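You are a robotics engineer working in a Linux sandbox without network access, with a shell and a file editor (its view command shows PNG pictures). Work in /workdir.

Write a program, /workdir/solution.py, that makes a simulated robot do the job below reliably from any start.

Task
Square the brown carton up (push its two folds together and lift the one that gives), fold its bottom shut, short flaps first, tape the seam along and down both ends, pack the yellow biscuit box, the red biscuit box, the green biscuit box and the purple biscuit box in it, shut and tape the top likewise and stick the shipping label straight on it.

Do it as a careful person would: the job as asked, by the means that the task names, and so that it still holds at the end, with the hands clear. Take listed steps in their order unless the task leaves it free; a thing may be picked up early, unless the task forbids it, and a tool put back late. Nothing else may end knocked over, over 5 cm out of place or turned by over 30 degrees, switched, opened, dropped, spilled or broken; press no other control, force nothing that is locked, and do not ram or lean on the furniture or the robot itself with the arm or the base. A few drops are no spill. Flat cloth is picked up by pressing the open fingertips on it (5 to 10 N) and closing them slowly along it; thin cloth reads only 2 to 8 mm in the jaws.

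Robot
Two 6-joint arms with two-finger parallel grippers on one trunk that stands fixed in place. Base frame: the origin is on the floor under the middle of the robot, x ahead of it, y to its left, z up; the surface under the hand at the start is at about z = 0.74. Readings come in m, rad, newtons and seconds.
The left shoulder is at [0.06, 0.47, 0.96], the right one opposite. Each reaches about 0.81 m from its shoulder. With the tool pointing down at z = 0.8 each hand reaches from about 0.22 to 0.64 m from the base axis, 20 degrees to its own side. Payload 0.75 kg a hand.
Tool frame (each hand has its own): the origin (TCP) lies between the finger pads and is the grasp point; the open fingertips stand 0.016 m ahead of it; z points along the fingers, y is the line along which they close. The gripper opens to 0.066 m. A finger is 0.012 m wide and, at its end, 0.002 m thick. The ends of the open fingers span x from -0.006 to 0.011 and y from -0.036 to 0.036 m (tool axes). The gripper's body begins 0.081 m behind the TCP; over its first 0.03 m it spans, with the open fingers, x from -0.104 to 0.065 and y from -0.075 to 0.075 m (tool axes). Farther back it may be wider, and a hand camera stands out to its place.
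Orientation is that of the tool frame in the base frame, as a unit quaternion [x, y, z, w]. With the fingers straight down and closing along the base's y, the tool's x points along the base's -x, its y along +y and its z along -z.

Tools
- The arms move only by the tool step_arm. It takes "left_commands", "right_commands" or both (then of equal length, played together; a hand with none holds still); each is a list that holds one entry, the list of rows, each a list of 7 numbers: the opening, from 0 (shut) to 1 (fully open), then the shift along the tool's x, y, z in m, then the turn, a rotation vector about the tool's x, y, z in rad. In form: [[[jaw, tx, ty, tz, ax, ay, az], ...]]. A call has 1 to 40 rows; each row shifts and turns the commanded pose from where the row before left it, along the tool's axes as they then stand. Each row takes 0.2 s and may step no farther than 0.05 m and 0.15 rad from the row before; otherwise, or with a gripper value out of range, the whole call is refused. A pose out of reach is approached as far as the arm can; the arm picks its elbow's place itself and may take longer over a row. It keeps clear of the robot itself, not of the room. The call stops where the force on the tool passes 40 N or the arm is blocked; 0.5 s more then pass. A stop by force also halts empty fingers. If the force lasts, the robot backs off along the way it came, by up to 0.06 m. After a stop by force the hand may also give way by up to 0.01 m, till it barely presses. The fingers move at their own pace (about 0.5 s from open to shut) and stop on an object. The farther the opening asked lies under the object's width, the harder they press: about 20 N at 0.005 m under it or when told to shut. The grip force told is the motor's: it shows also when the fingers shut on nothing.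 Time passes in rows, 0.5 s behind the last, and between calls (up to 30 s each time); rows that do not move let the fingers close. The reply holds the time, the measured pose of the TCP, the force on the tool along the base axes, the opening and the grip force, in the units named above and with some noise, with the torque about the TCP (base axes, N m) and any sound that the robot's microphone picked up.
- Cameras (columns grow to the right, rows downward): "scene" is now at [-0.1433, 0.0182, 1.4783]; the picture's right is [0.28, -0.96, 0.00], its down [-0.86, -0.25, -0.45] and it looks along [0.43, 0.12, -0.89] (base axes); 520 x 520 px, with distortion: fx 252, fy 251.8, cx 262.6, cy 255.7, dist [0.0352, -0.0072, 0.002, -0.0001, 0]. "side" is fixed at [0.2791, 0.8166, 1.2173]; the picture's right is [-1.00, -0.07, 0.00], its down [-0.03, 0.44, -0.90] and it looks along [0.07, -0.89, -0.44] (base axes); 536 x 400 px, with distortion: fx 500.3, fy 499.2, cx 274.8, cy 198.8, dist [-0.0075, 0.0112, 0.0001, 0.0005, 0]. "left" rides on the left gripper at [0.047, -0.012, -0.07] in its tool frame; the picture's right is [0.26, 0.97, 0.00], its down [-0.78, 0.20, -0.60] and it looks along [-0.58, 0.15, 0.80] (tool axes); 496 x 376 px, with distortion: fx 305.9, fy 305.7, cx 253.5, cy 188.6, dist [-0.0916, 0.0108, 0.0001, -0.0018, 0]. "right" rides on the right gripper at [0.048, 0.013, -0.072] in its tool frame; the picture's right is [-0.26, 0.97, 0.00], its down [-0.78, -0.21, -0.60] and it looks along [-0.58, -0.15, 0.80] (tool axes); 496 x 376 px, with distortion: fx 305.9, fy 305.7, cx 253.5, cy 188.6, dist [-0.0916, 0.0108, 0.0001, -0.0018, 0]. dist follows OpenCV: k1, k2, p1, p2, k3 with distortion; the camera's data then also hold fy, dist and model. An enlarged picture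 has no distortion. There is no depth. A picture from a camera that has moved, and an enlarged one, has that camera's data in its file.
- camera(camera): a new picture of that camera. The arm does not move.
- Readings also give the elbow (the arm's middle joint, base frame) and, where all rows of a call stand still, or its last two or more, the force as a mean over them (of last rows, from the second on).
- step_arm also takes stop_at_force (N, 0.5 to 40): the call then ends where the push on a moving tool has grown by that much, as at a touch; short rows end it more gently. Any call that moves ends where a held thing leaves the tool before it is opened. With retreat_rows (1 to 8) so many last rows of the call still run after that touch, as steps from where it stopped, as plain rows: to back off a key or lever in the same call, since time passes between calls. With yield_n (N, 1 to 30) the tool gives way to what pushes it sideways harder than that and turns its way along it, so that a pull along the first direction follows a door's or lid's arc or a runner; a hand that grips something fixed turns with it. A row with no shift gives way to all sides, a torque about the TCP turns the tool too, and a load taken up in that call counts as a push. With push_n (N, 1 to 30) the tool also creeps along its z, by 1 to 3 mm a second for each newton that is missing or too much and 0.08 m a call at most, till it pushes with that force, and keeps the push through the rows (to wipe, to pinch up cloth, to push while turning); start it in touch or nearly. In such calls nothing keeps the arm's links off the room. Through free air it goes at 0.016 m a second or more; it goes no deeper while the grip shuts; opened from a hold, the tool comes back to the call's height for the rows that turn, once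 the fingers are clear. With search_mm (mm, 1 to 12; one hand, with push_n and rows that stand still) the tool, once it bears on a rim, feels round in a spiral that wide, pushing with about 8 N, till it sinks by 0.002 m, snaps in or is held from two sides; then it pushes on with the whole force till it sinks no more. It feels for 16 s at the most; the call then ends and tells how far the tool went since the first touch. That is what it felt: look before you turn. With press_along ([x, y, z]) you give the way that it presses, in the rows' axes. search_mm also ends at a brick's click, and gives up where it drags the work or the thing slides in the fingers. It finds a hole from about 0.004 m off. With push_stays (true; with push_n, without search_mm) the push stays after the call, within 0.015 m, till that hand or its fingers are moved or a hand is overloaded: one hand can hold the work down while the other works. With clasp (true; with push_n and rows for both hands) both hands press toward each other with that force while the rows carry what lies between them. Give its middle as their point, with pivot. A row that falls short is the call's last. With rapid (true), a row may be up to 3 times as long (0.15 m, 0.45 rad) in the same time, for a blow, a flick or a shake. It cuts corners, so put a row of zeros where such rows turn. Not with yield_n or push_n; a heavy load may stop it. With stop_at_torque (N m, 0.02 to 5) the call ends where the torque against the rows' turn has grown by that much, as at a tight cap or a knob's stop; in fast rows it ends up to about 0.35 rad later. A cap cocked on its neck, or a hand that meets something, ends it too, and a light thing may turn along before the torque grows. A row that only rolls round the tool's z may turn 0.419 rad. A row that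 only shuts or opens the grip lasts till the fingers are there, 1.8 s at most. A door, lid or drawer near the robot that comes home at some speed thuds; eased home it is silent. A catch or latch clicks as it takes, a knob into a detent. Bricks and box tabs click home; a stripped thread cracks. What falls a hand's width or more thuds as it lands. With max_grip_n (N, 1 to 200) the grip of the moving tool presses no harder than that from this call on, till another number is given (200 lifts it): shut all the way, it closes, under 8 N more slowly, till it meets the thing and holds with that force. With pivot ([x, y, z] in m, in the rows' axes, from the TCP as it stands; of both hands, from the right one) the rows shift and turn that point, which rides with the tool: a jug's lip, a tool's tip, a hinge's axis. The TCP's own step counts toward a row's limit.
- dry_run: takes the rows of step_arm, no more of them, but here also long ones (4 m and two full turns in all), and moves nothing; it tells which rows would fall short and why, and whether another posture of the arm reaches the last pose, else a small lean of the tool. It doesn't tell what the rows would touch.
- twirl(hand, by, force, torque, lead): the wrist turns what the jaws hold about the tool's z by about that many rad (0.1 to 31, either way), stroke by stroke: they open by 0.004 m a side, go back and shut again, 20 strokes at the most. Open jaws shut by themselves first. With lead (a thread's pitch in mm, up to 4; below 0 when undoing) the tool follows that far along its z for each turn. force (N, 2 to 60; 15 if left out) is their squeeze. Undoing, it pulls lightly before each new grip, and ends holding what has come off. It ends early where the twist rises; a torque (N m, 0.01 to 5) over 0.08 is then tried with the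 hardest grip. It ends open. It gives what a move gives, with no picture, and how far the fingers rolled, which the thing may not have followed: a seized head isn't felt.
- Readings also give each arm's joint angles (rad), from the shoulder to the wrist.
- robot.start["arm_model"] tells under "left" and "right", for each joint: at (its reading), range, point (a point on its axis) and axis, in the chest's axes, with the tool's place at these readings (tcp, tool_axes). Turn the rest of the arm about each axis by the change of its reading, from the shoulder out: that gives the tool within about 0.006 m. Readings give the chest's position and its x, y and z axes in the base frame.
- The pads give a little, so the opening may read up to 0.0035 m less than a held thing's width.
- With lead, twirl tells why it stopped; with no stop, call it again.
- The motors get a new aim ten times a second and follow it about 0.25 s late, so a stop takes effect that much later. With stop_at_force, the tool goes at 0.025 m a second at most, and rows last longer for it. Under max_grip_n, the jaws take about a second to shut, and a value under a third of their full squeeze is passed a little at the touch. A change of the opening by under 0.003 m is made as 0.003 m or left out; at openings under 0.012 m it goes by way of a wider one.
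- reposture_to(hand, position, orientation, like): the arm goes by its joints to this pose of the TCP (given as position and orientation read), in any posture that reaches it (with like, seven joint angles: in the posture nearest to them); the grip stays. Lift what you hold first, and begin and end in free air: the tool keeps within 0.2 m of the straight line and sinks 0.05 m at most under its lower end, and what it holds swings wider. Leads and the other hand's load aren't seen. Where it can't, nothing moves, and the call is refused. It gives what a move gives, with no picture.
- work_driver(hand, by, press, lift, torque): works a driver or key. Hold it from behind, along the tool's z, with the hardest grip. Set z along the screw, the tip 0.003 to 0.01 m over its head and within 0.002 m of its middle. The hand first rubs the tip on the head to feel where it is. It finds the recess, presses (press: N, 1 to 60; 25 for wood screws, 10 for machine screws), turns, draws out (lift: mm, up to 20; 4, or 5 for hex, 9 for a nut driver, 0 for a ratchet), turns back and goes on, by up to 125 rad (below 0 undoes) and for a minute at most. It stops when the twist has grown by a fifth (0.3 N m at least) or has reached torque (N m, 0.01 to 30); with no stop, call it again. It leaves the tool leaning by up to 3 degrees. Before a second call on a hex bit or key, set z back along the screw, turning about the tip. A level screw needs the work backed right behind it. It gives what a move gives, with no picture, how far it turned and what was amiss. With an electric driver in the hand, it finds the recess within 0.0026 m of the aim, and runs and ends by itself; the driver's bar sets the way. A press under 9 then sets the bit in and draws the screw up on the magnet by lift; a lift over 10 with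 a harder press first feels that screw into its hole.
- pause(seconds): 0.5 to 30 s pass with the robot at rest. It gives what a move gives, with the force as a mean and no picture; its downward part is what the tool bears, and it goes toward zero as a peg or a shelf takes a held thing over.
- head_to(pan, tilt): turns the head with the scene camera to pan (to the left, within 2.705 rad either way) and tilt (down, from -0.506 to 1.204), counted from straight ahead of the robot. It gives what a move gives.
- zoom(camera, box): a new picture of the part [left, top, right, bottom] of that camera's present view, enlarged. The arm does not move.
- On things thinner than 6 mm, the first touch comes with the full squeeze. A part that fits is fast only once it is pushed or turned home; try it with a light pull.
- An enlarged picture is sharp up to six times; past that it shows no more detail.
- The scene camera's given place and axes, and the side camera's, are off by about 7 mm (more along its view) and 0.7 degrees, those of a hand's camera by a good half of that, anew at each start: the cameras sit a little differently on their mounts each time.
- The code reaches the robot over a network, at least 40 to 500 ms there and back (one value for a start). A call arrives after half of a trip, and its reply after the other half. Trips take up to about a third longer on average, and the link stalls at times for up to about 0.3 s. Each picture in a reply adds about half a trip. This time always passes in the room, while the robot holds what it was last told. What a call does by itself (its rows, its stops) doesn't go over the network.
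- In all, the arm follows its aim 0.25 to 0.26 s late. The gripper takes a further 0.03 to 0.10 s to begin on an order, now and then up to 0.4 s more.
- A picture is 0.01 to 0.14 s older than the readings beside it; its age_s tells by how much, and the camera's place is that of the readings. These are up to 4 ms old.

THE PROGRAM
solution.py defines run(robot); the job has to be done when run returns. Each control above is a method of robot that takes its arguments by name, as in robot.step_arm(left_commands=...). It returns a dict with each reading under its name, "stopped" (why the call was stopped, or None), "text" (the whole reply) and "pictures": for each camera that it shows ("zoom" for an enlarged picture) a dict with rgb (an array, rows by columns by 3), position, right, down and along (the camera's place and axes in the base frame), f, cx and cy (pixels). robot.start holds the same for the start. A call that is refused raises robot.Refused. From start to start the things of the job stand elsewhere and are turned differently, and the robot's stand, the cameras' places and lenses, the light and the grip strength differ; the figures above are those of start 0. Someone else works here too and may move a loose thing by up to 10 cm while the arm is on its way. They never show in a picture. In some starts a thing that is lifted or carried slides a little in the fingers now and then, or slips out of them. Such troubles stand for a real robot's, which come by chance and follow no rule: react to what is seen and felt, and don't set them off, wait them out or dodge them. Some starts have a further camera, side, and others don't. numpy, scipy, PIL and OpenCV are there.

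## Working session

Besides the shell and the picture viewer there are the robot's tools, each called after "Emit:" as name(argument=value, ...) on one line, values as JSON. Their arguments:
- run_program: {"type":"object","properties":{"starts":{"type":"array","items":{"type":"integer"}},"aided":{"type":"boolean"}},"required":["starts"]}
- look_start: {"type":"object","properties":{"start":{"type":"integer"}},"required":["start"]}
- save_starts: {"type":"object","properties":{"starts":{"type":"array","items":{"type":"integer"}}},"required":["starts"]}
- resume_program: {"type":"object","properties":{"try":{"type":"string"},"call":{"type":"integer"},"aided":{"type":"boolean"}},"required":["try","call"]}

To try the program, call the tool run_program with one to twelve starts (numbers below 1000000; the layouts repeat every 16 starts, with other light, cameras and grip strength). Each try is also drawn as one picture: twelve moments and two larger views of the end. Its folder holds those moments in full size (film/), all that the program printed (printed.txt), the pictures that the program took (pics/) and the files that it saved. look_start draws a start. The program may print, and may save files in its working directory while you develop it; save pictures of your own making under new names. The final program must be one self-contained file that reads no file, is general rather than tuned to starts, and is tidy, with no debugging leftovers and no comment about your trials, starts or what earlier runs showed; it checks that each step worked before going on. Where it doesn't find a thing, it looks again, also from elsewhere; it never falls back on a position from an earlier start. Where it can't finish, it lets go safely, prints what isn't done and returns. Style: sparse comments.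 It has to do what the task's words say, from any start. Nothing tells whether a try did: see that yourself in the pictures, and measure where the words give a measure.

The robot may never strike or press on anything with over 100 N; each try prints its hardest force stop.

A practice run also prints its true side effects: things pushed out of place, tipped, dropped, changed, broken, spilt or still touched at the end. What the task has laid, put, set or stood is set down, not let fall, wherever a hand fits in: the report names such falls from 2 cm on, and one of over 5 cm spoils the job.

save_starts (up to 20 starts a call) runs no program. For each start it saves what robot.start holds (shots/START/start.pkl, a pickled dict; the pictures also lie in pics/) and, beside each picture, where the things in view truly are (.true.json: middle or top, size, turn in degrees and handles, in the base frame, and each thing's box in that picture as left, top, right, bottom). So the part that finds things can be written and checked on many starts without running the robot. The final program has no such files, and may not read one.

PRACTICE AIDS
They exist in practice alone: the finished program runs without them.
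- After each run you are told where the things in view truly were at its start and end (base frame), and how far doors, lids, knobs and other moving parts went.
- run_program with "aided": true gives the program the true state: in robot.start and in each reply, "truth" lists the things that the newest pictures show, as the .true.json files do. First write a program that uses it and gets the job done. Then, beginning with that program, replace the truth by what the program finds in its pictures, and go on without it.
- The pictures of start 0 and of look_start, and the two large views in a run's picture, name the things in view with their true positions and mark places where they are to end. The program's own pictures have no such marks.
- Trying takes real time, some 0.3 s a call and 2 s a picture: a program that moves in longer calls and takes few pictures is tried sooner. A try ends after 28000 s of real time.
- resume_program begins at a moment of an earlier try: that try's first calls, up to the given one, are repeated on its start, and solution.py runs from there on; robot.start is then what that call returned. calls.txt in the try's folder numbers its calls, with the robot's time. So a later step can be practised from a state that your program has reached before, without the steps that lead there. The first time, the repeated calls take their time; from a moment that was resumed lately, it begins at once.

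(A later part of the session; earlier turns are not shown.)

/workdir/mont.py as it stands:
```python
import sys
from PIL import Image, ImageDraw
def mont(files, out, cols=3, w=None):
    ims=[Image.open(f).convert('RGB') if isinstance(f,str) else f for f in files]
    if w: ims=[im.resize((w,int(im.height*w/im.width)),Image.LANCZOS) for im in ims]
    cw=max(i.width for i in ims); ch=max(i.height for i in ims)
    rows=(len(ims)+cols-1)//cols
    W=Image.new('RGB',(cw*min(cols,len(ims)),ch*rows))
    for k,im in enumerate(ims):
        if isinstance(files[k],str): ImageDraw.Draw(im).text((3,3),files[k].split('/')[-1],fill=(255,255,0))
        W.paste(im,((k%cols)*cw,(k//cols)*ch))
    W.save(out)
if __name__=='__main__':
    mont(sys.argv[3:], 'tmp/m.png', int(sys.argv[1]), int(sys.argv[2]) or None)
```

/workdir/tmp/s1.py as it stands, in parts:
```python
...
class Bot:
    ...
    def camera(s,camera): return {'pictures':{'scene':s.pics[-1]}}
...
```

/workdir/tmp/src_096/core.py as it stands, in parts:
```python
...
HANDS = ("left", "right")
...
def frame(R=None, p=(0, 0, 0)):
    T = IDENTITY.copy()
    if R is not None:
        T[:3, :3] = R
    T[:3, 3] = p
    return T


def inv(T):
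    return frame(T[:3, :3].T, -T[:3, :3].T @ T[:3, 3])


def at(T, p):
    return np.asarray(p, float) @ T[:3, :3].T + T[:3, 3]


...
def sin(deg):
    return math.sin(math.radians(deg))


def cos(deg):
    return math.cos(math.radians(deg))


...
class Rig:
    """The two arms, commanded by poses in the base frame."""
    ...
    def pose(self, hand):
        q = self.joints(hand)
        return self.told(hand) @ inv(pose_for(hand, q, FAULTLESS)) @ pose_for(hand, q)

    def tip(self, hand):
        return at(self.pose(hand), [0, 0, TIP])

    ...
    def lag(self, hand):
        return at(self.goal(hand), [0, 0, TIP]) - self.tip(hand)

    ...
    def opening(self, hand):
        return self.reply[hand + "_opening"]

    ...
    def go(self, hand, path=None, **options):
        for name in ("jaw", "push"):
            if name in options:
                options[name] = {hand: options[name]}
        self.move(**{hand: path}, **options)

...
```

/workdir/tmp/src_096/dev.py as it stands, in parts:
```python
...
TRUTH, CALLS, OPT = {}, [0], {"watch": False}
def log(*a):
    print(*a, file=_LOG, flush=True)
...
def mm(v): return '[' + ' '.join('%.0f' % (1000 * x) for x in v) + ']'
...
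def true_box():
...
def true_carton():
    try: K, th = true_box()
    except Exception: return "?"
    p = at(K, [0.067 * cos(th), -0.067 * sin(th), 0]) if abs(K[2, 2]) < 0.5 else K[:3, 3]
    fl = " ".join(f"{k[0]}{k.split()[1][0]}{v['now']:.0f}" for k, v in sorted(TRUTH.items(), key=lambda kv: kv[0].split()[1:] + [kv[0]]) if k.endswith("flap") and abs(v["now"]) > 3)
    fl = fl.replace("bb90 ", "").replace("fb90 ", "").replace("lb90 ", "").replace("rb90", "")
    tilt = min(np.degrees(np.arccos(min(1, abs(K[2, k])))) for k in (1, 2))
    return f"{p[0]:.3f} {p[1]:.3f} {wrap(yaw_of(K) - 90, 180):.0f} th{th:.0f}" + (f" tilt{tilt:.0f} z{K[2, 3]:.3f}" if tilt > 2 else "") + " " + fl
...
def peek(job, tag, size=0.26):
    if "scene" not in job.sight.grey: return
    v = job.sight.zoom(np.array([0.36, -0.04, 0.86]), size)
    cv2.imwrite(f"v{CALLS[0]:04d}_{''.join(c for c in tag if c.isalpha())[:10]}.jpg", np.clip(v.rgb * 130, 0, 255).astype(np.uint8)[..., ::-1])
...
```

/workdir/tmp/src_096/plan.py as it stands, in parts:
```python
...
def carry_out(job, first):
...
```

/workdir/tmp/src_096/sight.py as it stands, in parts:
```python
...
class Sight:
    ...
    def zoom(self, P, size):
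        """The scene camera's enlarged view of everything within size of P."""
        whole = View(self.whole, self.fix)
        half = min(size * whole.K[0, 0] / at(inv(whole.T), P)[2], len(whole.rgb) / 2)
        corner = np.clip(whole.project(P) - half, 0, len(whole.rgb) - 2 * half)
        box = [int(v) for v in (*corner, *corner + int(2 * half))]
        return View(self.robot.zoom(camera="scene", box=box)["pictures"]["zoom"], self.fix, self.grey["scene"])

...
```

```bash
cd /workdir; python3 mont.py 3 450 runs/096_start40/v0183_.jpg runs/096_start40/v0193_carton.jpg runs/096_start40/v0206_trouble.jpg; grep -n "def square" -A95 src/job.py | cut -c1-200; sed -n 178,194p runs/096_start40/calls.txt | cut -c1-200
```

```text
206:    def square(self, F, start, travel, x, forward):
207-        """Push the two folds together, lift the right one and take the end walls well past upright; it moves right by travel."""
208-        rig, table, shut = self.rig, {1: 0.0, -1: 0.0}, start < 10
209-
210-        def fold(s, angle, tilt=0.0, back=0.0, up=0.0):
211-            y, z = s * back - LONG - travel * (cos(start) - cos(min(angle, 90))), table[s] + up + 0.003
212-            if s > 0:
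213-                R = leaning(max(34, angle - tilt - 45), forward)
214-                return F @ tip_at([x, y + 2 * LONG * cos(tilt), z + 2 * LONG * sin(tilt) - (0.003 if angle < 30 else 0.0015)], R, -0.0015)
215-            return F @ tip_at([0, y - 2 * WIDE * cos(angle - tilt), z + 2 * WIDE * sin(angle - tilt) + self.notch], leaning(-max(14, tilt + 8)), -0.033)
216-
217-        def tips():
218-            return np.array([at(inv(F) @ rig.pose(hand), [0, side, TIP]) for hand, side in zip(HANDS, (-0.0015, -0.033))])
219-
220-        def diagonal(angle):
221-            return 2 * np.array([0, LONG + WIDE * cos(angle), -WIDE * sin(angle)])
222-
223-        def press(angle, tilt, force):
224-            """Returns by how much the fingertips are nearer to each other than the folds should be."""
225-            along, down = F[:3, :3] @ turn(X, tilt) @ unit(diagonal(angle)), Z * (tilt > 0)
226-            self.both(fold, (angle, tilt), speed=0.05, push={"left": -force * along - down - 3 * Z * (angle < 30), "right": force * along - down})
227-            if angle in (30, 75, 137): self.note(f"{angle}")
228-            return np.linalg.norm(diagonal(angle)) - np.linalg.norm(np.subtract(*tips()))
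229-
230-        def withdraw(angle, *backs):
231-            self.both(fold, *[(angle, 0, back, 0.002) for back in backs], speed=0.04, push=squeeze(F, 0))
232-            self.both(fold, (angle, 0, 0.04, 0.05), speed=0.1)
233-            rig.park()
234-
235-        rig.move(jaw={"left": 0, "right": 1})
236-        self.enter_both(fold, (start, 0, 0.012, 0.1), (start, 0, 0.012))
237-        self.both(fold, (start, 0, 0.012, 0.018), speed=0.08, rest=1)
238-        rig.settle(*HANDS, within=0.002)
239-        self.sight.confirm("carton")
240-        if shut:
241-            rig.move(fold(1, 0, 0, 0.012, 0.008), fold(-1, 0, 0, 0.012, 0.003), speed=0.03, rest=1)
242-            rig.feel(*HANDS)
243-            table = dict(zip(table, tips()[:, 2]))
244-            self.note("felt", 1000 * tips()[:, 2])
245-        self.both(fold, (start, 0, 0.01), speed=0.015, push={"left": -3 * Z * shut, "right": 0 * Z}, rest=1)
246-        rig.settle(*HANDS[shut:], within=0.0007)
247-        play = press(start, 0, 5)
248-        for stage in [stage for stage in SQUARING if stage[0] > start + 1]:
249-            ahead = press(*stage) - play
250-            self.note("ahead", stage[0], 1000 * ahead)
251-            if shut and 30 <= stage[0] <= 60 and not -0.55 * (0.334 - np.linalg.norm(diagonal(stage[0]))) < ahead < 0.015:
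252-                self.notch = np.clip(self.notch - 0.0013 * np.sign(ahead), -0.002, 0.002)
253-                press(start, 0, 3)
254-                withdraw(start, 0.015)
255-                raise Failed("the carton did not open")
256-        rig.pause(6)
257-        for stage in ((120, 21, 4), (105, 11, 2), (90, 3, 0)):
258-            press(*stage)
259-        rig.fits(part(F, [0, -travel * cos(start), 0.07], [0.227, 0.21, 0.14]))
260-        withdraw(78, 0.008, 0.03)
261-        return F @ frame(None, [0, -travel * cos(start), 0])
262-
263-    def stand(self, K, C, pitch=41):
264-        """Take the lying carton by the short flaps at its near end and stand it with that end up."""
265-        rig = self.rig
266-        end = C @ frame(np.column_stack([Y, X, -Z]), [0, 0, -WALL / 2])
267-        R = aim([0, -cos(pitch), sin(pitch)], X)
268-        R = R if R[1, 0] < 0 else R @ turn(Z, 180)
269-
270-        def carton(share, up):
271-            T = blend(K, end, share)
272-            if up:
273-                T[2, 3] = TABLE + up + (end[2, 3] - TABLE) * sin(90 * share) + 0.07 * cos(90 * share) + 0.02 * sin(180 * share)
274-            return T
275-
276-        def pinch(s, share, back=0.0, up=0.0):
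277-            return carton(share, up) @ tip_at(np.array([s * (LONG + 0.0015), 0.0022 * (pitch - 36), -0.094]) - back * R[:, 2], R)
278-
279-        way = [(v, 0, 0.012) for v in np.linspace(0, 1, 12)] + [(1,)]
280-        self.jaws(0.7, rest=0)
281-        self.enter_both(pinch, (0, 0.06, 0.07), (0, 0.042), (0,), *way)
282-        self.sight.confirm("carton")
283-        self.both(pinch, (0, 0.042), rest=1)
284-        rig.settle(*HANDS, within=0.002)
285-        self.both(pinch, (0,), speed=0.06, rest=1)
286-        self.pinch_both()
287-        for share in np.linspace(0, 1, 6):
288-            rig.fits(part(carton(share, 0.012), [0, 0, (end[2, 3] - TABLE - 0.1135) / 2], [0.206, 0.14, end[2, 3] - TABLE + 0.1135]))
289-        self.both(pinch, *way[:-1], speed=0.1)
290-        self.both(pinch, (1,), speed=0.03, rest=1)
291-        self.jaws(0.6, rest=2)
292-        self.both(above_end(C), (0.07, -35), (0.11, -10), speed=0.12)
293-        rig.park()
294-
295-    def flare(self, C, start):
296-        """While the left hand holds the carton down, bend its far flap outward to make room for packing."""
297-        rig = self.rig
298-
299-        def pinch(angle, back=0.0):
300-            R = upright(inward(-1, 45))
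301-            return C @ frame(turn(Y, angle), [WIDE, 0, 0]) @ tip_at(np.array([0.0015, -0.035, 0.05]) - back * R[:, 2], R)
178 326.0 s zoom
179 327.9 s step_arm
180 329.4 s step_arm
181 331.1 s step_arm
182 332.9 s step_arm
183 333.2 s zoom
184 340.4 s pause
185 342.5 s step_arm
186 344.2 s step_arm
187 345.9 s step_arm
188 348.5 s step_arm
189 350.0 s step_arm
190 353.2 s step_arm
191 358.5 s step_arm
192 361.8 s step_arm
193 362.2 s zoom
194 363.3 s zoom
```

View /workdir/tmp/m.png

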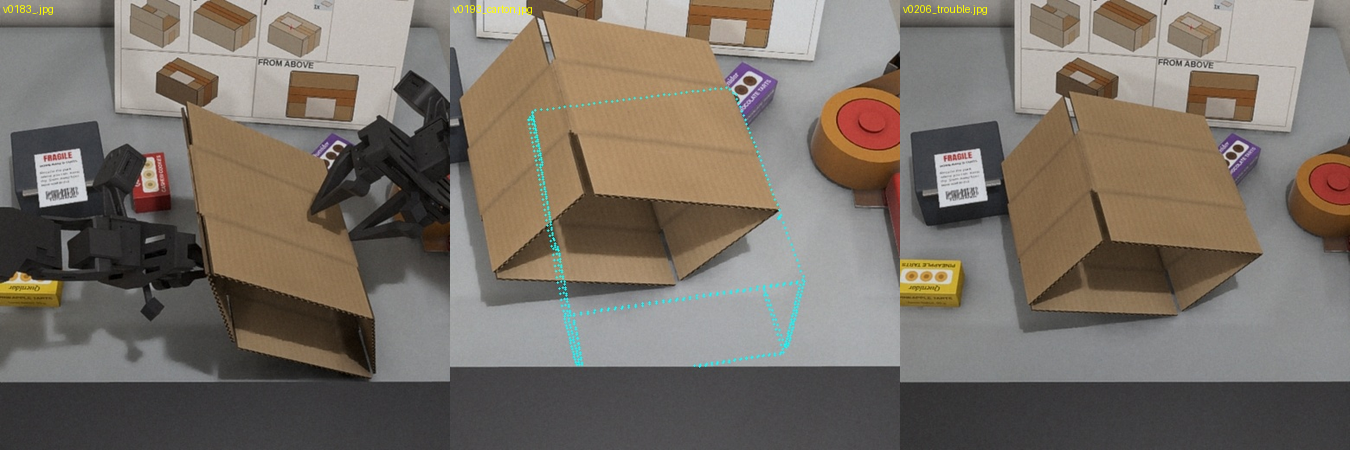

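```bash
cd /workdir; cat src/dev.py | cut -c1-180 | sed -n 1,140p; cat src/exp.py | head -30; cat tmp/ed.py
```

```text
import json, pickle, os, sys, types, traceback, time
np.set_printoptions(precision=4, suppress=True, linewidth=220)
_LOG = open("log.txt", "w")
TRUTH, CALLS, OPT = {}, [0], {"watch": False}
def log(*a):
    print(*a, file=_LOG, flush=True)
def fmt(c):
    if isinstance(c, np.ndarray) and c.shape == (4, 4): return '(%.3f %.3f %.0f)' % tuple(place_of(c))
    if isinstance(c, (tuple, list, np.ndarray)): return '[' + ' '.join(map(fmt, c)) + ']'
    return '%.3g' % c if isinstance(c, (float, np.floating)) else str(c)
def mm(v): return '[' + ' '.join('%.0f' % (1000 * x) for x in v) + ']'
class Counter:
    def __init__(self, robot):
        self._r, self.start, self.Refused = robot, robot.start, robot.Refused
    def __getattr__(self, k):
        f = getattr(self._r, k)
        def call(**kw):
            CALLS[0] += 1
            r = f(**kw)
            if k in ("zoom", "camera") and "truth" in r:
                TRUTH.clear(); TRUTH.update({t["name"].replace("brown carton ", "").replace(" biscuit box", ""): t for t in r["truth"]})
            hs = " ".join(l for l in r["text"].split("\n") if l.startswith("heard"))
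            if r.get("stopped"): log(f"!! {CALLS[0]} {k}", r["stopped"][:100], hs)
            elif hs: log(f"   {CALLS[0]}", hs[:100])
            if k == "step_arm":
                extra = [l for l in r["text"].split("\n") if l.strip() and not l.startswith(("time_s", "left_", "right_", "chest", "head", "left joints", "right joints", "truth", "
                if extra: log(f"?? {CALLS[0]}", str(extra)[:250])
            return r
        return call
def true_box():
    t = TRUTH
    th = [t[k]["now"] if k != "back wall" else 180 - t[k]["now"] for k in ("right wall", "left wall", "back wall") if k in t]
    th = th[0] if th else 90.0
    c, s = cos(th), sin(th)
    o = np.array([-0.067 * c, 0.067 * s, 0])
    loc = {"left wall": (0.1 - 0.134 * c, 0.134 * s, 0), "right wall": (-0.1, 0, 0), "back wall": (-0.1 - 0.134 * c, 0.134 * s, 0)}
    for e, sg in (("bottom", -1), ("top", 1)):
        loc.update({f"front {e} flap": (0, -0.0015, sg * 0.0455), f"back {e} flap": (-0.134 * c, 0.134 * s + 0.0015, sg * 0.0455),
                    f"left {e} flap": (0.1015 - 0.067 * c, 0.067 * s, sg * 0.042), f"right {e} flap": (-0.1015 - 0.067 * c, 0.067 * s, sg * 0.042)})
    A, B = [], []
    for k, p in loc.items():
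        if k in t: A.append(np.array(p) - o); B.append(t[k]["pivot"])
        if k in t and k.endswith("wall"): A.append(np.array(p) - o - 0.06 * Z); B.append(t[k]["pivot"] + 0.06 * np.array(t[k]["axis"]))
    if "brown carton" in t: A.append(np.array([0, -0.0015, 0]) - o); B.append(t["brown carton"]["centre"])
    A, B = np.array(A), np.array(B); assert len(A) >= 3
    R = Rot.align_vectors(B - B.mean(0), A - A.mean(0))[0].as_matrix()
    return frame(R, B.mean(0) - R @ A.mean(0)), th
def true_carton():
    try: K, th = true_box()
    except Exception: return "?"
    p = at(K, [0.067 * cos(th), -0.067 * sin(th), 0]) if abs(K[2, 2]) < 0.5 else K[:3, 3]
    fl = " ".join(f"{k[0]}{k.split()[1][0]}{v['now']:.0f}" for k, v in sorted(TRUTH.items(), key=lambda kv: kv[0].split()[1:] + [kv[0]]) if k.endswith("flap") and abs(v["now"]) > 3
    fl = fl.replace("bb90 ", "").replace("fb90 ", "").replace("lb90 ", "").replace("rb90", "")
    tilt = min(np.degrees(np.arccos(min(1, abs(K[2, k])))) for k in (1, 2))
    return f"{p[0]:.3f} {p[1]:.3f} {wrap(yaw_of(K) - 90, 180):.0f} th{th:.0f}" + (f" tilt{tilt:.0f} z{K[2, 3]:.3f}" if tilt > 2 else "") + " " + fl
def true_gun(rig):
    g = TRUTH["red tape gun"]; h = np.array(g["handles"][0]); d = np.array(g["centre"]) - h
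    return frame(Rot.align_vectors([unit(d), rig.pose("right")[:3, 1]], [unit([0.093, 0.017, 0]), Y], weights=[100, 1])[0].as_matrix(), h)
_fit, LAST = fit, []
def fit(views, model, guess, doubt, screens=()):
    x, share = _fit(views, model, guess, doubt, screens); LAST.append((views[0], model(*x), screens, share)); del LAST[:-40]
    return x, share
def overlay(name, v, parts, screens):
    im = np.clip(v.rgb * 130, 0, 255).astype(np.uint8).copy()
    for u, w in v.outline(parts, screens)[2]: cv2.circle(im, (int(round(u)), int(round(w))), 1, (0, 255, 255), -1)
    cv2.imwrite(f"v{CALLS[0]:04d}_{name.replace(' ', '_')}.jpg", im[..., ::-1])
def sight_note(self, name, *w):
    if name in HANDS: return (w[0] < 7 or w[1] > 0.9) and log("  align", name, *map(fmt, w[:3]))
    if name == "contents": return log(f"  {CALLS[0]} contents", w[0])
    if name == "tape":
        im = np.clip(w[0].rgb * 150, 0, 255).astype(np.uint8).copy()
        for u, v in w[0].project(w[1]): cv2.circle(im, (int(round(u)), int(round(v))), 1, (0, 255, 255), -1)
        cv2.imwrite(f"v{CALLS[0]:04d}_tape.jpg", im[..., ::-1])
        return log(f"  {CALLS[0]} tape", *(["%.2f" % v for v in w[2]] if w[2].max() > 0.75 else ["ok %.2f" % w[2].max()]))
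    x, share, t = w[0], w[1], ""
    for v, parts, screens, s in LAST[::-1]:
        if s == share: overlay(name, v, parts, screens); break
    if name.startswith("confirm"):
        if (share > 0.45 and np.hypot(*x[:2]) < 0.0055) or w[2] <= 25: return
    elif name == "carton": t = true_carton()
    elif name in TRUTH:
        b = TRUTH[name]; e = x[:2] - b["centre"][:2]; a = wrap(x[2] - b["yaw"], 180); t = f"err {mm(e)} {a:.0f}"
        if np.linalg.norm(e) < 0.003 and abs(a) < 4 and share > 0.6: return
    elif name == "gun" and "red tape gun" in TRUTH:
        g = TRUTH["red tape gun"]; t = f"err {mm(x[:2] - at(flat(*g['handles'][0], g['yaw']), ROLL)[:2])} {x[2] - g['yaw']:.0f}"
    elif name in ("feeder", "label") and "shipping label" in TRUTH:
        b = TRUTH["shipping label"]; t = f"true {b['centre']} {b['yaw']} {b['tilt']}"
    elif name == "held":
        if "red tape gun" not in TRUTH: return
        G = true_gun(self.rig); E = LAST[-1][1][3].T[:3, 3]; H = inv(self.rig.pose("right")) @ G
        return log(f"  {CALLS[0]} held {share:.2f} err", mm(E - at(G, ROLLER)), "psi", round(np.degrees(np.arctan2(H[0, 0], H[2, 0]))))
    log(f"  {CALLS[0]} see {name}", fmt(x), f"{share:.2f}", *w[2:], t)
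Sight.note = sight_note
def job_note(self, tag, *w):
    rig = self.rig
    if isinstance(rig, Rehearsal): return
    if tag == "step":
        log(f"## step {w[0]} {list(WORK)[w[0]]} try {w[1]} call {CALLS[0]} t={rig.reply['time_s']:.0f} real={time.time() - T0:.0f}")
        if not w[1]: checkpoint(self, w[0])
        if w[0] >= OPT.get("stop", 99) or w[1] >= OPT.get("tries", 9): raise SystemError("stop")
    elif tag == "trouble":
        log("!! TROUBLE", CALLS[0], str(w[0])[:110], [f.name for f in traceback.extract_tb(w[0].__traceback__)[1:] if f.name not in ("play", "move", "go", "both", "perform")])
        peek(self, "trouble")
    elif w or tag.startswith("rated"):
        if not tag.endswith("1.00") or "rehearse" in tag: log("  " + tag, *map(fmt, w))
    else:
        out = [f"  {CALLS[0]} {tag}: lag"] + [mm(rig.lag(h)) for h in HANDS] + ["o", *[round(1000 * rig.opening(h), 1) for h in HANDS]]
        if OPT["watch"]:
            peek(self, tag); out += [true_carton()]
            if "red tape gun" in TRUTH and TRUTH["red tape gun"]["centre"][2] > 0.78:
                D = inv(self.C) @ true_gun(rig); out += ["roller", mm(at(D, ROLLER)), "lean", round(np.degrees(np.arctan2(-D[1, 0], -D[2, 0])))]
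            log(*out)
Moves.note = job_note
def peek(job, tag, size=0.26):
    if "scene" not in job.sight.grey: return
    v = job.sight.zoom(np.array([0.36, -0.04, 0.86]), size)
    cv2.imwrite(f"v{CALLS[0]:04d}_{''.join(c for c in tag if c.isalpha())[:10]}.jpg", np.clip(v.rgb * 130, 0, 255).astype(np.uint8)[..., ::-1])
def as_module():
    m = types.ModuleType(Rig.__module__); m.__dict__.update(globals()); sys.modules[Rig.__module__] = m
def checkpoint(job, n):
    robot = job.rig.robot; job.rig.robot = job.sight.robot = None
    pickle.dump((CALLS[0], n, job, dict(FAULTS)), open(f"cp{n}.pkl", "wb")); job.rig.robot = job.sight.robot = robot
T0 = time.time()
def run(robot):
    import warnings; warnings.simplefilter('ignore')
    as_module(); OPT.update(OPTIONS); robot = Counter(robot)
    try:
        if OPT.get("cp"):
            CALLS[0], n, job, faults = pickle.load(open("/workdir/runs/" + OPT["cp"], "rb")); FAULTS.update(faults); job.rig.robot = job.sight.robot = robot; job.rig.sounds = ""; j
            if OPT.get("call"): CALLS[0] = OPT["call"]; job.rig.reply = robot.start; job.rig.rebase(*HANDS)
        else:
            rig = Rig(robot); job, n = Job(rig, Sight(rig)), 0
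        OPT.get("main", carry_out)(job, n)
        peek(job, "end", 0.15); log("## end", CALLS[0], true_carton(), f"real={time.time() - T0:.0f}")
    except Exception as e:
        log("!! CRASH", repr(e), [(f.name, f.lineno) for f in traceback.extract_tb(e.__traceback__)[1:]])
def third(job, n):
    for k in BISCUITS: del job.rig.room[k], job.sight.seen[k]
    job.stack = 0.038; job.top = 'red'; job.packed = set(BISCUITS)
    carry_out(job, n)
def sub(path, old, new, count=1):
    path='/workdir/src/'+path+'.py' if '/' not in path else path
    s=open(path).read(); assert old in s, (path, old); open(path,'w').write(s.replace(old,new,count))
def between(path, a, b, new):
    path='/workdir/src/'+path+'.py' if '/' not in path else path
    s=open(path).read(); i=s.index(a); j=s.index(b,i+1) if b else len(s); open(path,'w').write(s[:i]+new+s[j:])
```

```bash
cd /workdir; cat > src/exp.py <<'E'
def spy(job, n):
    play = Rig.play
    def watched(self, *a, **k):
        out = play(self, *a, **k)
        if self is job.rig and CALLS[0] >= OPT["from"]:
            peek(job, "spy"); log(CALLS[0], true_carton(), *[mm(self.tip(h)) for h in HANDS], *[mm(self.lag(h)) for h in HANDS])
        return out
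    Rig.play = watched
    carry_out(job, n)
E
grep -n "def play" -A42 src/core.py | cut -c1-190; grep -n "def park" -A22 src/core.py src/room.py| cut -c1-190; cat B
```

```text
315:    def play(self, steps, pushes):
316-        for h, s in steps.items():
317-            q = self.arms[h].q
318-            for T in s:
319-                q = joints_for(h, T, q)
320-                if slack(q) < 0:
321-                    raise Failed(f"the {h} hand cannot reach {np.round(T[:3, 3], 2)}")
322-        for first in range(0, len(next(iter(steps.values()))), 40):
323-            rows = {h + "_commands": [[self.arms[h].command(T, push=f) for T, f in list(zip(s, pushes[h]))[first:first + 40]]]
324-                    for h, s in steps.items()}
325-            self.step(**rows)
326-            why = self.halted(steps)
327-            if why or max(np.linalg.norm(self.lag(h)) for h in steps) > 0.075:
328-                self.rebase(*(HANDS if self.reply["stopped"] else steps))
329-                raise Failed(why or "a hand was held back")
330-
331-    def go(self, hand, path=None, **options):
332-        for name in ("jaw", "push"):
333-            if name in options:
334-                options[name] = {hand: options[name]}
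335-        self.move(**{hand: path}, **options)
336-
337-    def enter(self, hand, path):
338-        """Through free air to the first pose of a path, in a posture that can follow all of it."""
339-        path = list(np.reshape(path, (-1, 4, 4)))
340-        arm = self.arms[hand]
341-        rated = [(margin(hand, path, q)[0], q) for q in postures(hand, path[0])]
342-        rated = sorted((r for r in rated if r[0] > 0), key=lambda r: 0.03 * np.abs(r[1] - arm.q).max() - min(r[0], 0.15))
343-        if not rated:
344-            raise Failed(f"the {hand} hand cannot follow its way from {np.round(path[0][:3, 3], 2)}")
345-        self.travel(hand, rated[0][1])
346-
347-    def travel(self, hand, end):
348-        arm = self.arms[hand]
349-        shape = np.vstack([hand_points(frame(), max(arm.jaw, self.opening(hand) / 0.066)), *(b.points() for b in self.load[hand])])
350-        for _ in range(3):
351-            way = free_way(hand, arm.q, end, shape, [*self.room.values(), *self.blocks(OTHER[hand])])
352-            for first in range(0, len(way), 40):
353-                rows = [arm.command(pose_for(hand, q), q) for q in way[first:first + 40]]
354-                self.step(**{hand + "_commands": [rows]})
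355-                if self.halted([hand]) or np.abs(self.joints(hand) - arm.q).max() > 0.4:
356-                    break
357-            else:
src/core.py:362:    def parked(self, hand):
src/core.py-363-        return np.allclose(self.goal(hand), PARK[hand], atol=0.05)
src/core.py-364-
src/core.py:365:    def park(self, *hands):
src/core.py-366-        for hand in hands or HANDS:
src/core.py-367-            if not self.parked(hand):
src/core.py-368-                self.enter(hand, PARK[hand])
src/core.py-369-
src/core.py-370-    def rate(self, value, what):
src/core.py-371-        """Announce how much room a move leaves."""
src/core.py-372-
src/core.py-373-    def fits(self, block):
src/core.py-374-        """Announce where the carton is about to be."""
src/core.py-375-        self.room["carton"] = block
src/core.py-376-
src/core.py-377-    def blocks(self, hand):
src/core.py-378-        """The room that a hand takes up, with its forearm and its load."""
src/core.py-379-        arm = self.arms[hand]
src/core.py-380-        return [*carried(arm.goal, HAND + self.load[hand]), forearm(hand, arm.q)]
src/core.py-381-
src/core.py-382-    def halted(self, hands):
src/core.py-383-        """Why the last call did not end as planned, or None."""
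src/core.py-384-        short = [h for h in hands if f"{h} hand out of reach" in self.reply["text"]]
src/core.py-385-        return self.reply["stopped"] or (f"the {short[0]} hand fell short" if short else None)
src/core.py-386-
src/core.py-387-    def rebase(self, *hands):
#!/bin/bash
# ./B 'dict(...)' : build the practice program with these options; src/exp.py is appended if EXP=1
cd /workdir; cat src/core.py src/room.py src/eye.py src/sight.py src/job.py src/plan.py src/dev.py $([ -n "$EXP" ] && echo src/exp.py) > solution.py
echo "OPTIONS = dict($1)" >> solution.py; python3 -m pyflakes solution.py 2>/dev/null | grep -v "imported but\|redefinition"; python3 -c "import ast;ast.parse(open('solution.py').read())"
```

```bash
cd /workdir; sed -i 's/OPT\["from"\]/OPT["frm"]/' src/exp.py; EXP=1 ./B 'watch=True, tries=1, stop=2, cp="096_start40/cp1.pkl", main=spy, frm=184'
```

```text
(no output)
```

Emit:
resume_program(try="096_start40", call=112, aided=true)

```text
start 40: the program ran to its end; ended at 325 s after 74 calls; force stops 0; side effects: none; picture: runs/097_start40/film.png
truly, at the start (base frame, m): yellow biscuit box middle [0.351, 0.206, 0.756], turned 88.0 degrees; brown carton inside top [0.261, 0.013, 0.811], turned -78.0 degrees; red biscuit box middle [0.521, 0.059, 0.756], turned 8.0 degrees; green biscuit box middle [0.512, -0.09, 0.756], turned 178.0 degrees; purple biscuit box middle [0.556, -0.197, 0.756], turned -39.0 degrees; shipping label middle [0.478, 0.17, 0.815], turned -79.0 degrees; cashew cookie middle [0.399, 0.337, 0.759], turned 51.0 degrees; baked pineapple tart middle [0.457, 0.337, 0.759], turned -43.0 degrees; label feeder middle [0.515, 0.178, 0.777], turned -79.0 degrees; cashew cookie middle [0.341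, 0.337, 0.759], turned 4.0 degrees; brown carton back wall middle [0.328, -0.111, 0.75], turned to 178.0 degrees (shut 90.0, open 0.0); brown carton right wall middle [0.335, -0.143, 0.744], turned to 2.0 degrees (shut 90.0, open 0.0); brown carton back bottom flap middle [0.249, -0.127, 0.75], turned to 0.0 degrees (shut 90.0, open 0.0); chocolate tart middle [0.399, 0.395, 0.759], turned 51.0 degrees; brown carton back top flap middle [0.406, -0.094, 0.75], turned to 0.0 degrees (shut 90.0, open 0.0); cashew cookie middle [0.457, 0.395, 0.759], turned -43.0 degrees
truly, at the end (base frame, m): brown carton middle [0.323, -0.122, 0.742], turned -86.0 degrees; yellow biscuit box middle [0.351, 0.206, 0.756], turned 88.0 degrees; brown carton inside top [0.283, -0.124, 0.811], turned -86.0 degrees; red biscuit box middle [0.521, 0.059, 0.756], turned 8.0 degrees; green biscuit box middle [0.512, -0.09, 0.756], turned 178.0 degrees; purple biscuit box middle [0.556, -0.197, 0.756], turned -39.0 degrees; shipping label middle [0.478, 0.17, 0.815], turned -79.0 degrees; cashew cookie middle [0.283, 0.453, 0.759], turned -90.0 degrees; tiffin handle middle [0.32, 0.595, 0.769], turned -90.0 degrees; baked pineapple tart middle [0.341, 0.453, 0.759], turned 51.0 degrees; black thumb nut middle [0.25, 0.563, 0.749], turned -90.0 degrees; baked pineapple tart middle [0.283, 0.395, 0.759], turned 4.0 degrees; chocolate tart middle [0.341, 0.395, 0.759], turned -43.0 degrees; chocolate tart middle [0.399, 0.453, 0.759], turned 4.0 degrees; chocolate tart middle [0.283, 0.337, 0.759], turned -90.0 degrees; chocolate tart middle [0.399, 0.395, 0.759], turned 51.0 degrees
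truly, parts that move: brown carton back wall turns from 90 (shut) to 0 (open) degrees: 178 at the start, 45 to 178 on the way, 90.6 at the end; brown carton right wall turns from 90 (shut) to 0 (open) degrees: 2 at the start, 2 to 135 on the way, 89.4 at the end; brown carton back bottom flap turns from 90 (shut) to 0 (open) degrees: 0 at the start, 0 to 0 on the way, 0 at the end; brown carton back top flap turns from 90 (shut) to 0 (open) degrees: 0 at the start, 0 to 0 on the way, 0 at the end; brown carton right bottom flap turns from 90 (shut) to 0 (open) degrees: -0 at the start, -0 to -0 on the way, -0 at the end; brown carton right top flap turns from 90 (shut) to 0 (open) degrees: -0 at the start, -0 to -0 on the way, -0 at the end; brown carton front bottom flap turns from 90 (shut) to 0 (open) degrees: 0 at the start, 0 to 0.1 on the way, 0.1 at the end; brown carton front top flap turns from 90 (shut) to 0 (open) degrees: 0 at the start, 0 to 1.1 on the way, 1.1 at the end
```

```bash
cd /workdir; cut -c1-230 runs/097_start40/log.txt | tail -32; sed -n 100,200p runs/096_start40/calls.txt | awk '{print $1,$2,$4}' | sed -n 12,100p | tr '\n' ';'
```

```text
## step 1 squaring the carton try 0 call 112 t=177 real=64
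  119 see carton [0.301 0.0214 11.6 3.28] 0.84 ?
  short [11 1.52] [2.75 2.57] 3.16 7.77
  short [2.47 0.83] [0.451 1.61] 3.16 7.77
  short [-0.557 -0.0261] [-0.982 0.625] 3.16 7.77
  141 see carton [0.336 0.0203 0.333 3.07] 0.80 ?
  rated square 0.96 [(0.336 0.020 0) 2 0.12 -0.025 27]
  felt [7.57 3.02]
  ahead 6 0.178
  ahead 7.5 0.594
  ahead 13 0.166
  ahead 20 0.0288
  167 30: lag [-3 -1 -0] [-1 -1 -0] o 0.0 65.9 0.326 0.006 3 th31 
  ahead 30 0.111
  ahead 45 3.89
  ahead 60 6.66
  171 75: lag [-2 3 -3] [2 -5 -3] o 0.0 65.9 0.327 -0.072 4 th81 tilt5 z0.818 
  ahead 75 8.32
  ahead 90 11.7
  ahead 105 11.2
  ahead 120 6.91
  176 137: lag [1 -6 14] [-2 -1 -2] o 0.0 65.9 0.326 -0.117 4 th135 tilt33 z0.864 
  ahead 137 -8.6
  186 see carton [0.324 -0.122 3.66 89.2] 0.73 ?
## step 2 standing it bottom up try 0 call 186 t=324 real=156
!! CRASH SystemError('stop') [('spy', 2481), ('carry_out', 2320), ('job_note', 2436)]
111 185.7 zoom;112 186.5 zoom;113 217.1 zoom;114 217.8 zoom;115 218.5 zoom;116 219.2 zoom;117 219.9 zoom;118 220.6 zoom;119 222.3 pause;120 228.3 zoom;121 230.8 step_arm;122 235.3 step_arm;123 240.1 step_arm;124 242.0 step_arm;125 243.4 step_arm;126 244.7 step_arm;127 246.1 step_arm;128 246.5 zoom;129 248.6 step_arm;130 249.9 step_arm;131 251.2 step_arm;132 252.5 step_arm;133 253.8 step_arm;134 255.1 step_arm;135 256.6 step_arm;136 259.3 step_arm;137 260.8 step_arm;138 262.1 step_arm;139 263.5 step_arm;140 264.8 step_arm;141 269.1 step_arm;142 273.8 step_arm;143 274.2 zoom;144 275.1 zoom;145 275.8 zoom;146 276.4 zoom;147 277.1 zoom;148 277.8 zoom;149 278.5 zoom;150 280.2 pause;151 282.1 step_arm;152 287.3 step_arm;153 290.8 step_arm;154 293.1 step_arm;155 294.4 step_arm;156 295.7 step_arm;157 296.1 zoom;158 298.6 step_arm;159 299.9 step_arm;160 301.2 step_arm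;161 302.5 step_arm;162 303.8 step_arm;163 305.1 step_arm;164 307.2 step_arm;165 308.6 step_arm;166 309.9 step_arm;167 311.2 step_arm;168 312.5 step_arm;169 313.6 step_arm;170 315.4 step_arm;171 316.8 step_arm;172 318.4 step_arm;173 319.9 step_arm;174 320.3 zoom;175 322.0 step_arm;176 323.8 step_arm;177 325.6 step_arm;178 326.0 zoom;179 327.9 step_arm;180 329.4 step_arm;181 331.1 step_arm;182 332.9 step_arm;183 333.2 zoom;184 340.4 pause;185 342.5 step_arm;186 344.2 step_arm;187 345.9 step_arm;188 348.5 step_arm;189 350.0 step_arm;190 353.2 step_arm;191 358.5 step_arm;192 361.8 step_arm;193 362.2 zoom;194 363.3 zoom;195 369.5 zoom;196 381.0 step_arm;197 384.9 step_arm;198 386.4 step_arm;199 386.8 camera;
```

```bash
cd /workdir; cat >> src/exp.py <<'E'
def glimpse(job, n):
    peek(job, "now"); log(true_carton(), *[mm(job.rig.tip(h)) for h in HANDS])
    v = job.sight.zoom(np.array([0.33, 0.0, 0.80]), 0.16)
    cv2.imwrite("close.jpg", np.clip(v.rgb * 130, 0, 255).astype(np.uint8)[..., ::-1])
    if "side" in job.rig.robot.start["pictures"] or True:
        try:
            r = job.rig.robot.camera(camera="side"); cv2.imwrite("side.jpg", r["pictures"]["side"]["rgb"][..., ::-1])
        except Exception as e: log(e)
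        r = job.rig.robot.camera(camera="left"); cv2.imwrite("left.jpg", r["pictures"]["left"]["rgb"][..., ::-1])
E
EXP=1 ./B 'watch=True, cp="096_start40/cp1.pkl", main=glimpse, call=189'
```

```text
(no output)
```

Emit:
resume_program(try="096_start40", call=189, aided=true)

```text
start 40: the program ran to its end; ended at 353 s after 5 calls; force stops 0; side effects: parcel left is still touched; picture: runs/098_start40/film.png
truly, at the start (base frame, m): yellow biscuit box middle [0.351, 0.206, 0.756], turned 88.0 degrees; brown carton inside top [0.261, 0.013, 0.811], turned -78.0 degrees; red biscuit box middle [0.521, 0.059, 0.756], turned 8.0 degrees; green biscuit box middle [0.512, -0.09, 0.756], turned 178.0 degrees; purple biscuit box middle [0.556, -0.197, 0.756], turned -39.0 degrees; shipping label middle [0.478, 0.17, 0.815], turned -79.0 degrees; cashew cookie middle [0.399, 0.337, 0.759], turned 51.0 degrees; baked pineapple tart middle [0.457, 0.337, 0.759], turned -43.0 degrees; label feeder middle [0.515, 0.178, 0.777], turned -79.0 degrees; cashew cookie middle [0.341, 0.337, 0.759], turned 4.0 degrees; brown carton back wall middle [0.328, -0.111, 0.75], turned to 178.0 degrees (shut 90.0, open 0.0); brown carton right wall middle [0.335, -0.143, 0.744], turned to 2.0 degrees (shut 90.0, open 0.0); brown carton back bottom flap middle [0.249, -0.127, 0.75], turned to 0.0 degrees (shut 90.0, open 0.0); chocolate tart middle [0.399, 0.395, 0.759], turned 51.0 degrees; brown carton back top flap middle [0.406, -0.094, 0.75], turned to 0.0 degrees (shut 90.0, open 0.0); cashew cookie middle [0.457, 0.395, 0.759], turned -43.0 degrees
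truly, at the end (base frame, m): brown carton middle [0.341, -0.025, 0.767], turned -78.0 degrees; yellow biscuit box middle [0.351, 0.206, 0.756], turned 88.0 degrees; red biscuit box middle [0.521, 0.059, 0.756], turned 8.0 degrees; green biscuit box middle [0.512, -0.09, 0.756], turned 178.0 degrees; purple biscuit box middle [0.556, -0.197, 0.756], turned -39.0 degrees; shipping label middle [0.478, 0.17, 0.815], turned -79.0 degrees; brown carton left wall middle [0.328, 0.04, 0.855], turned to 76.9 degrees (shut 90.0, open 0.0); brown carton left bottom flap middle [0.253, 0.025, 0.855], turned to 0.0 degrees (shut 90.0, open 0.0); brown carton left top flap middle [0.402, 0.055, 0.855], turned to 0.0 degrees (shut 90.0, open 0.0); brown carton front bottom flap middle [0.263, -0.041, 0.767], turned to 0.4 degrees (shut 90.0, open 0.0); brown carton back bottom flap middle [0.275, -0.104, 0.89], turned to 0.0 degrees (shut 90.0, open 0.0); brown carton back wall middle [0.354, -0.088, 0.89], turned to 103.1 degrees (shut 90.0, open 0.0); brown carton front top flap middle [0.42, -0.009, 0.768], turned to 0.9 degrees (shut 90.0, open 0.0); brown carton right bottom flap middle [0.292, -0.168, 0.802], turned to -0.0 degrees (shut 90.0, open 0.0); brown carton right wall middle [0.367, -0.153, 0.802], turned to 76.9 degrees (shut 90.0, open 0.0); brown carton back top flap middle [0.432, -0.072, 0.89], turned to 0.0 degrees (shut 90.0, open 0.0)
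truly, parts that move: brown carton back wall turns from 90 (shut) to 0 (open) degrees: 178 at the start, 45 to 178 on the way, 103.1 at the end; brown carton right wall turns from 90 (shut) to 0 (open) degrees: 2 at the start, 2 to 135 on the way, 76.9 at the end; brown carton back bottom flap turns from 90 (shut) to 0 (open) degrees: 0 at the start, 0 to 0 on the way, 0 at the end; brown carton back top flap turns from 90 (shut) to 0 (open) degrees: 0 at the start, 0 to 0 on the way, 0 at the end; brown carton left wall turns from 90 (shut) to 0 (open) degrees: 2 at the start, 2 to 135 on the way, 76.9 at the end; brown carton left bottom flap turns from 90 (shut) to 0 (open) degrees: 0 at the start, 0 to 0 on the way, 0 at the end; brown carton left top flap turns from 90 (shut) to 0 (open) degrees: 0 at the start, 0 to 0 on the way, 0 at the end; brown carton front bottom flap turns from 90 (shut) to 0 (open) degrees: 0 at the start, 0 to 0.4 on the way, 0.4 at the end
```

```bash
cd /workdir; cat runs/098_start40/log.txt; cd runs/098_start40; python3 ../../mont.py 2 620 close.jpg left.jpg $(ls side.jpg 2>/dev/null); ls
```

```text
0.341 -0.026 12 th77 tilt15 z0.829  [311 69 797] [338 -213 934]
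## end 194 0.341 -0.026 12 th77 tilt15 z0.829  real=72
calls.txt
close.jpg
film
film.png
left.jpg
log.txt
pics
printed.txt
side.jpg
solution.py
v0190_now.jpg
v0194_end.jpgTraceback (most recent call last):
  File "/workdir/runs/098_start40/../../mont.py", line 14, in <module>
    mont(sys.argv[3:], 'tmp/m.png', int(sys.argv[1]), int(sys.argv[2]) or None)
    ~~~~^^^^^^^^^^^^^^^^^^^^^^^^^^^^^^^^^^^^^^^^^^^^^^^^^^^^^^^^^^^^^^^^^^^^^^^
  File "/workdir/runs/098_start40/../../mont.py", line 12, in mont
    W.save(out)
    ~~~~~~^^^^^
    fp = builtins.open(filename, "w+b")
FileNotFoundError: [Errno 2] No such file or directory: 'tmp/m.png'
```

View /workdir/tmp/m.png

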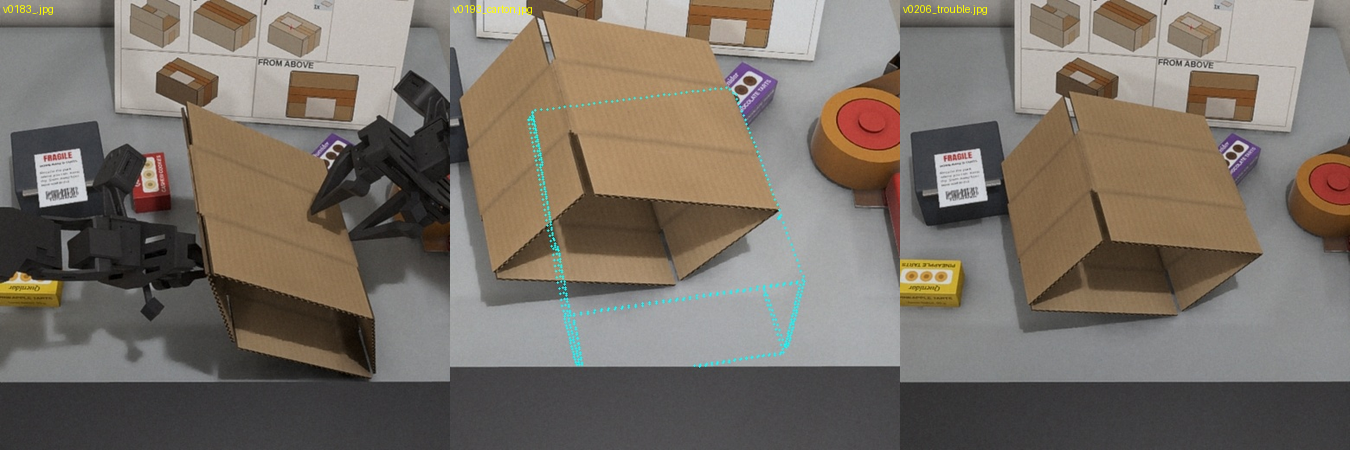

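```bash
cd /workdir; r=runs/098_start40; python3 mont.py 3 450 $r/close.jpg $r/left.jpg $r/side.jpg
```

```text
(no output)
```

View /workdir/tmp/m.png

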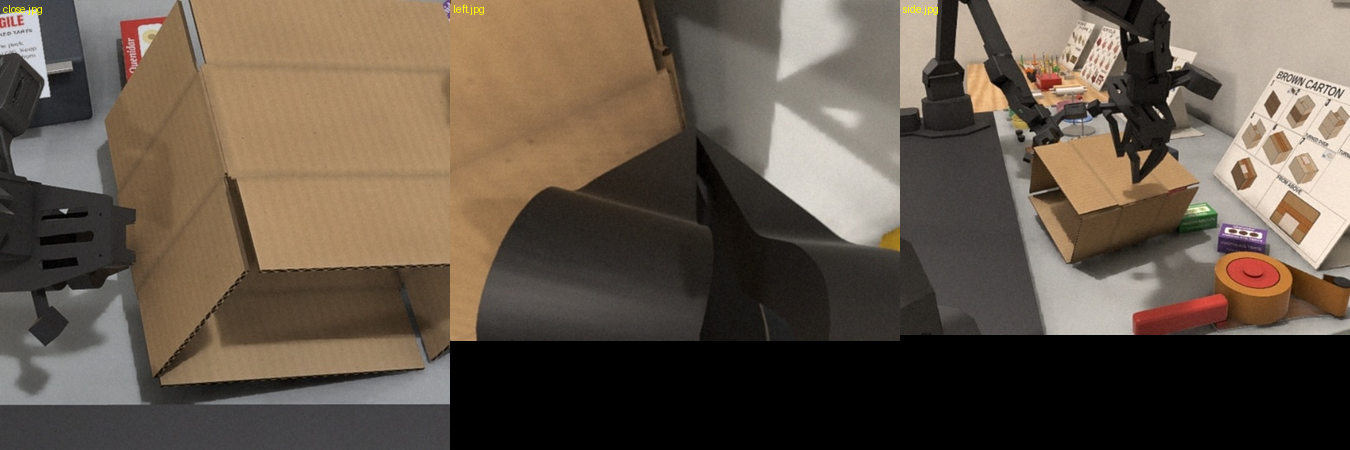

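```bash
cd /workdir; cat >> src/exp.py <<'E'
def near(job, name):
    r = job.rig.robot.zoom(camera="left", box=[200, 80, 340, 200]); cv2.imwrite(name + ".jpg", r["pictures"]["zoom"]["rgb"][..., ::-1])
    peek(job, name)
    K, th = true_box()
    c, s = cos(th), sin(th)
    fold = np.array([0.1 + 0.067 * c, -0.067 * s, 0])
    log(name, true_carton(), "tip in fold frame", mm(at(inv(K), job.rig.tip("left")) - fold), mm(job.rig.tip("left")), job.rig.reply["left_ft_force"], job.rig.opening("left"))
def release(job, n):
    rig = job.rig
    near(job, "a")
    T = rig.pose("left")
    rig.go("left", jaw=0.25, rest=3); near(job, "b")
    rig.go("left", frame(None, [0, 0.015, 0.002]) @ T, speed=0.03, rest=1); near(job, "c")
    rig.go("left", frame(None, [0, 0.04, 0.004]) @ T, speed=0.03, rest=1); near(job, "d")
E
grep -n "def move" -A40 src/core.py | cut -c1-170 | head -60; EXP=1 ./B 'watch=True, cp="096_start40/cp1.pkl", main=release, call=187'
```

```text
293:    def move(self, left=None, right=None, speed=0.2, spin=0.65, jaw=None, push=None, rest=0):
294-        """Play both hands through their poses together; jaw and push map a hand to its new opening and force."""
295-        paths = {h: list(np.reshape(p, (-1, 4, 4))) for h, p in zip(HANDS, (left, right)) if p is not None}
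296-        for h, width in (jaw or {}).items():
297-            self.arms[h].jaw = width
298-        for h in [*(jaw or {}), *(push or {})]:
299-            paths.setdefault(h, [self.goal(h)])
300-        steps = {h: [self.goal(h)] for h in paths}
301-        for i in range(max(map(len, paths.values()))):
302-            ends = {h: (steps[h][-1], p[min(i, len(p) - 1)]) for h, p in paths.items()}
303-            n = max(max(np.linalg.norm(B[:3, 3] - A[:3, 3]) / min(0.2 * speed, 0.042),
304-                        np.linalg.norm(rotvec(A[:3, :3].T @ B[:3, :3])) / min(0.2 * spin, 0.135))
305-                    for A, B in ends.values())
306-            n = max(1, int(np.ceil(n - 1e-6)))
307-            for h, (A, B) in ends.items():
308-                steps[h] += [blend(A, B, (k + 1) / n) for k in range(n)]
309-        pushes = {h: (self.arms[h].push, np.array((push or {}).get(h, self.arms[h].push), float)) for h in steps}
310-        rise = max(int(np.linalg.norm(b - a) / 4) + 1 for a, b in pushes.values())
311-        steps = {h: s[1:] + s[-1:] * (rise + 1 - len(s)) for h, s in steps.items()}
312-        pushes = {h: list(np.linspace(a, b, len(steps[h]) + 1)[1:]) + [b] * rest for h, (a, b) in pushes.items()}
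313-        self.play({h: s + s[-1:] * rest for h, s in steps.items()}, pushes)
314-
315-    def play(self, steps, pushes):
316-        for h, s in steps.items():
317-            q = self.arms[h].q
318-            for T in s:
319-                q = joints_for(h, T, q)
320-                if slack(q) < 0:
321-                    raise Failed(f"the {h} hand cannot reach {np.round(T[:3, 3], 2)}")
322-        for first in range(0, len(next(iter(steps.values()))), 40):
323-            rows = {h + "_commands": [[self.arms[h].command(T, push=f) for T, f in list(zip(s, pushes[h]))[first:first + 40]]]
324-                    for h, s in steps.items()}
325-            self.step(**rows)
326-            why = self.halted(steps)
327-            if why or max(np.linalg.norm(self.lag(h)) for h in steps) > 0.075:
328-                self.rebase(*(HANDS if self.reply["stopped"] else steps))
329-                raise Failed(why or "a hand was held back")
330-
331-    def go(self, hand, path=None, **options):
332-        for name in ("jaw", "push"):
333-            if name in options:
```

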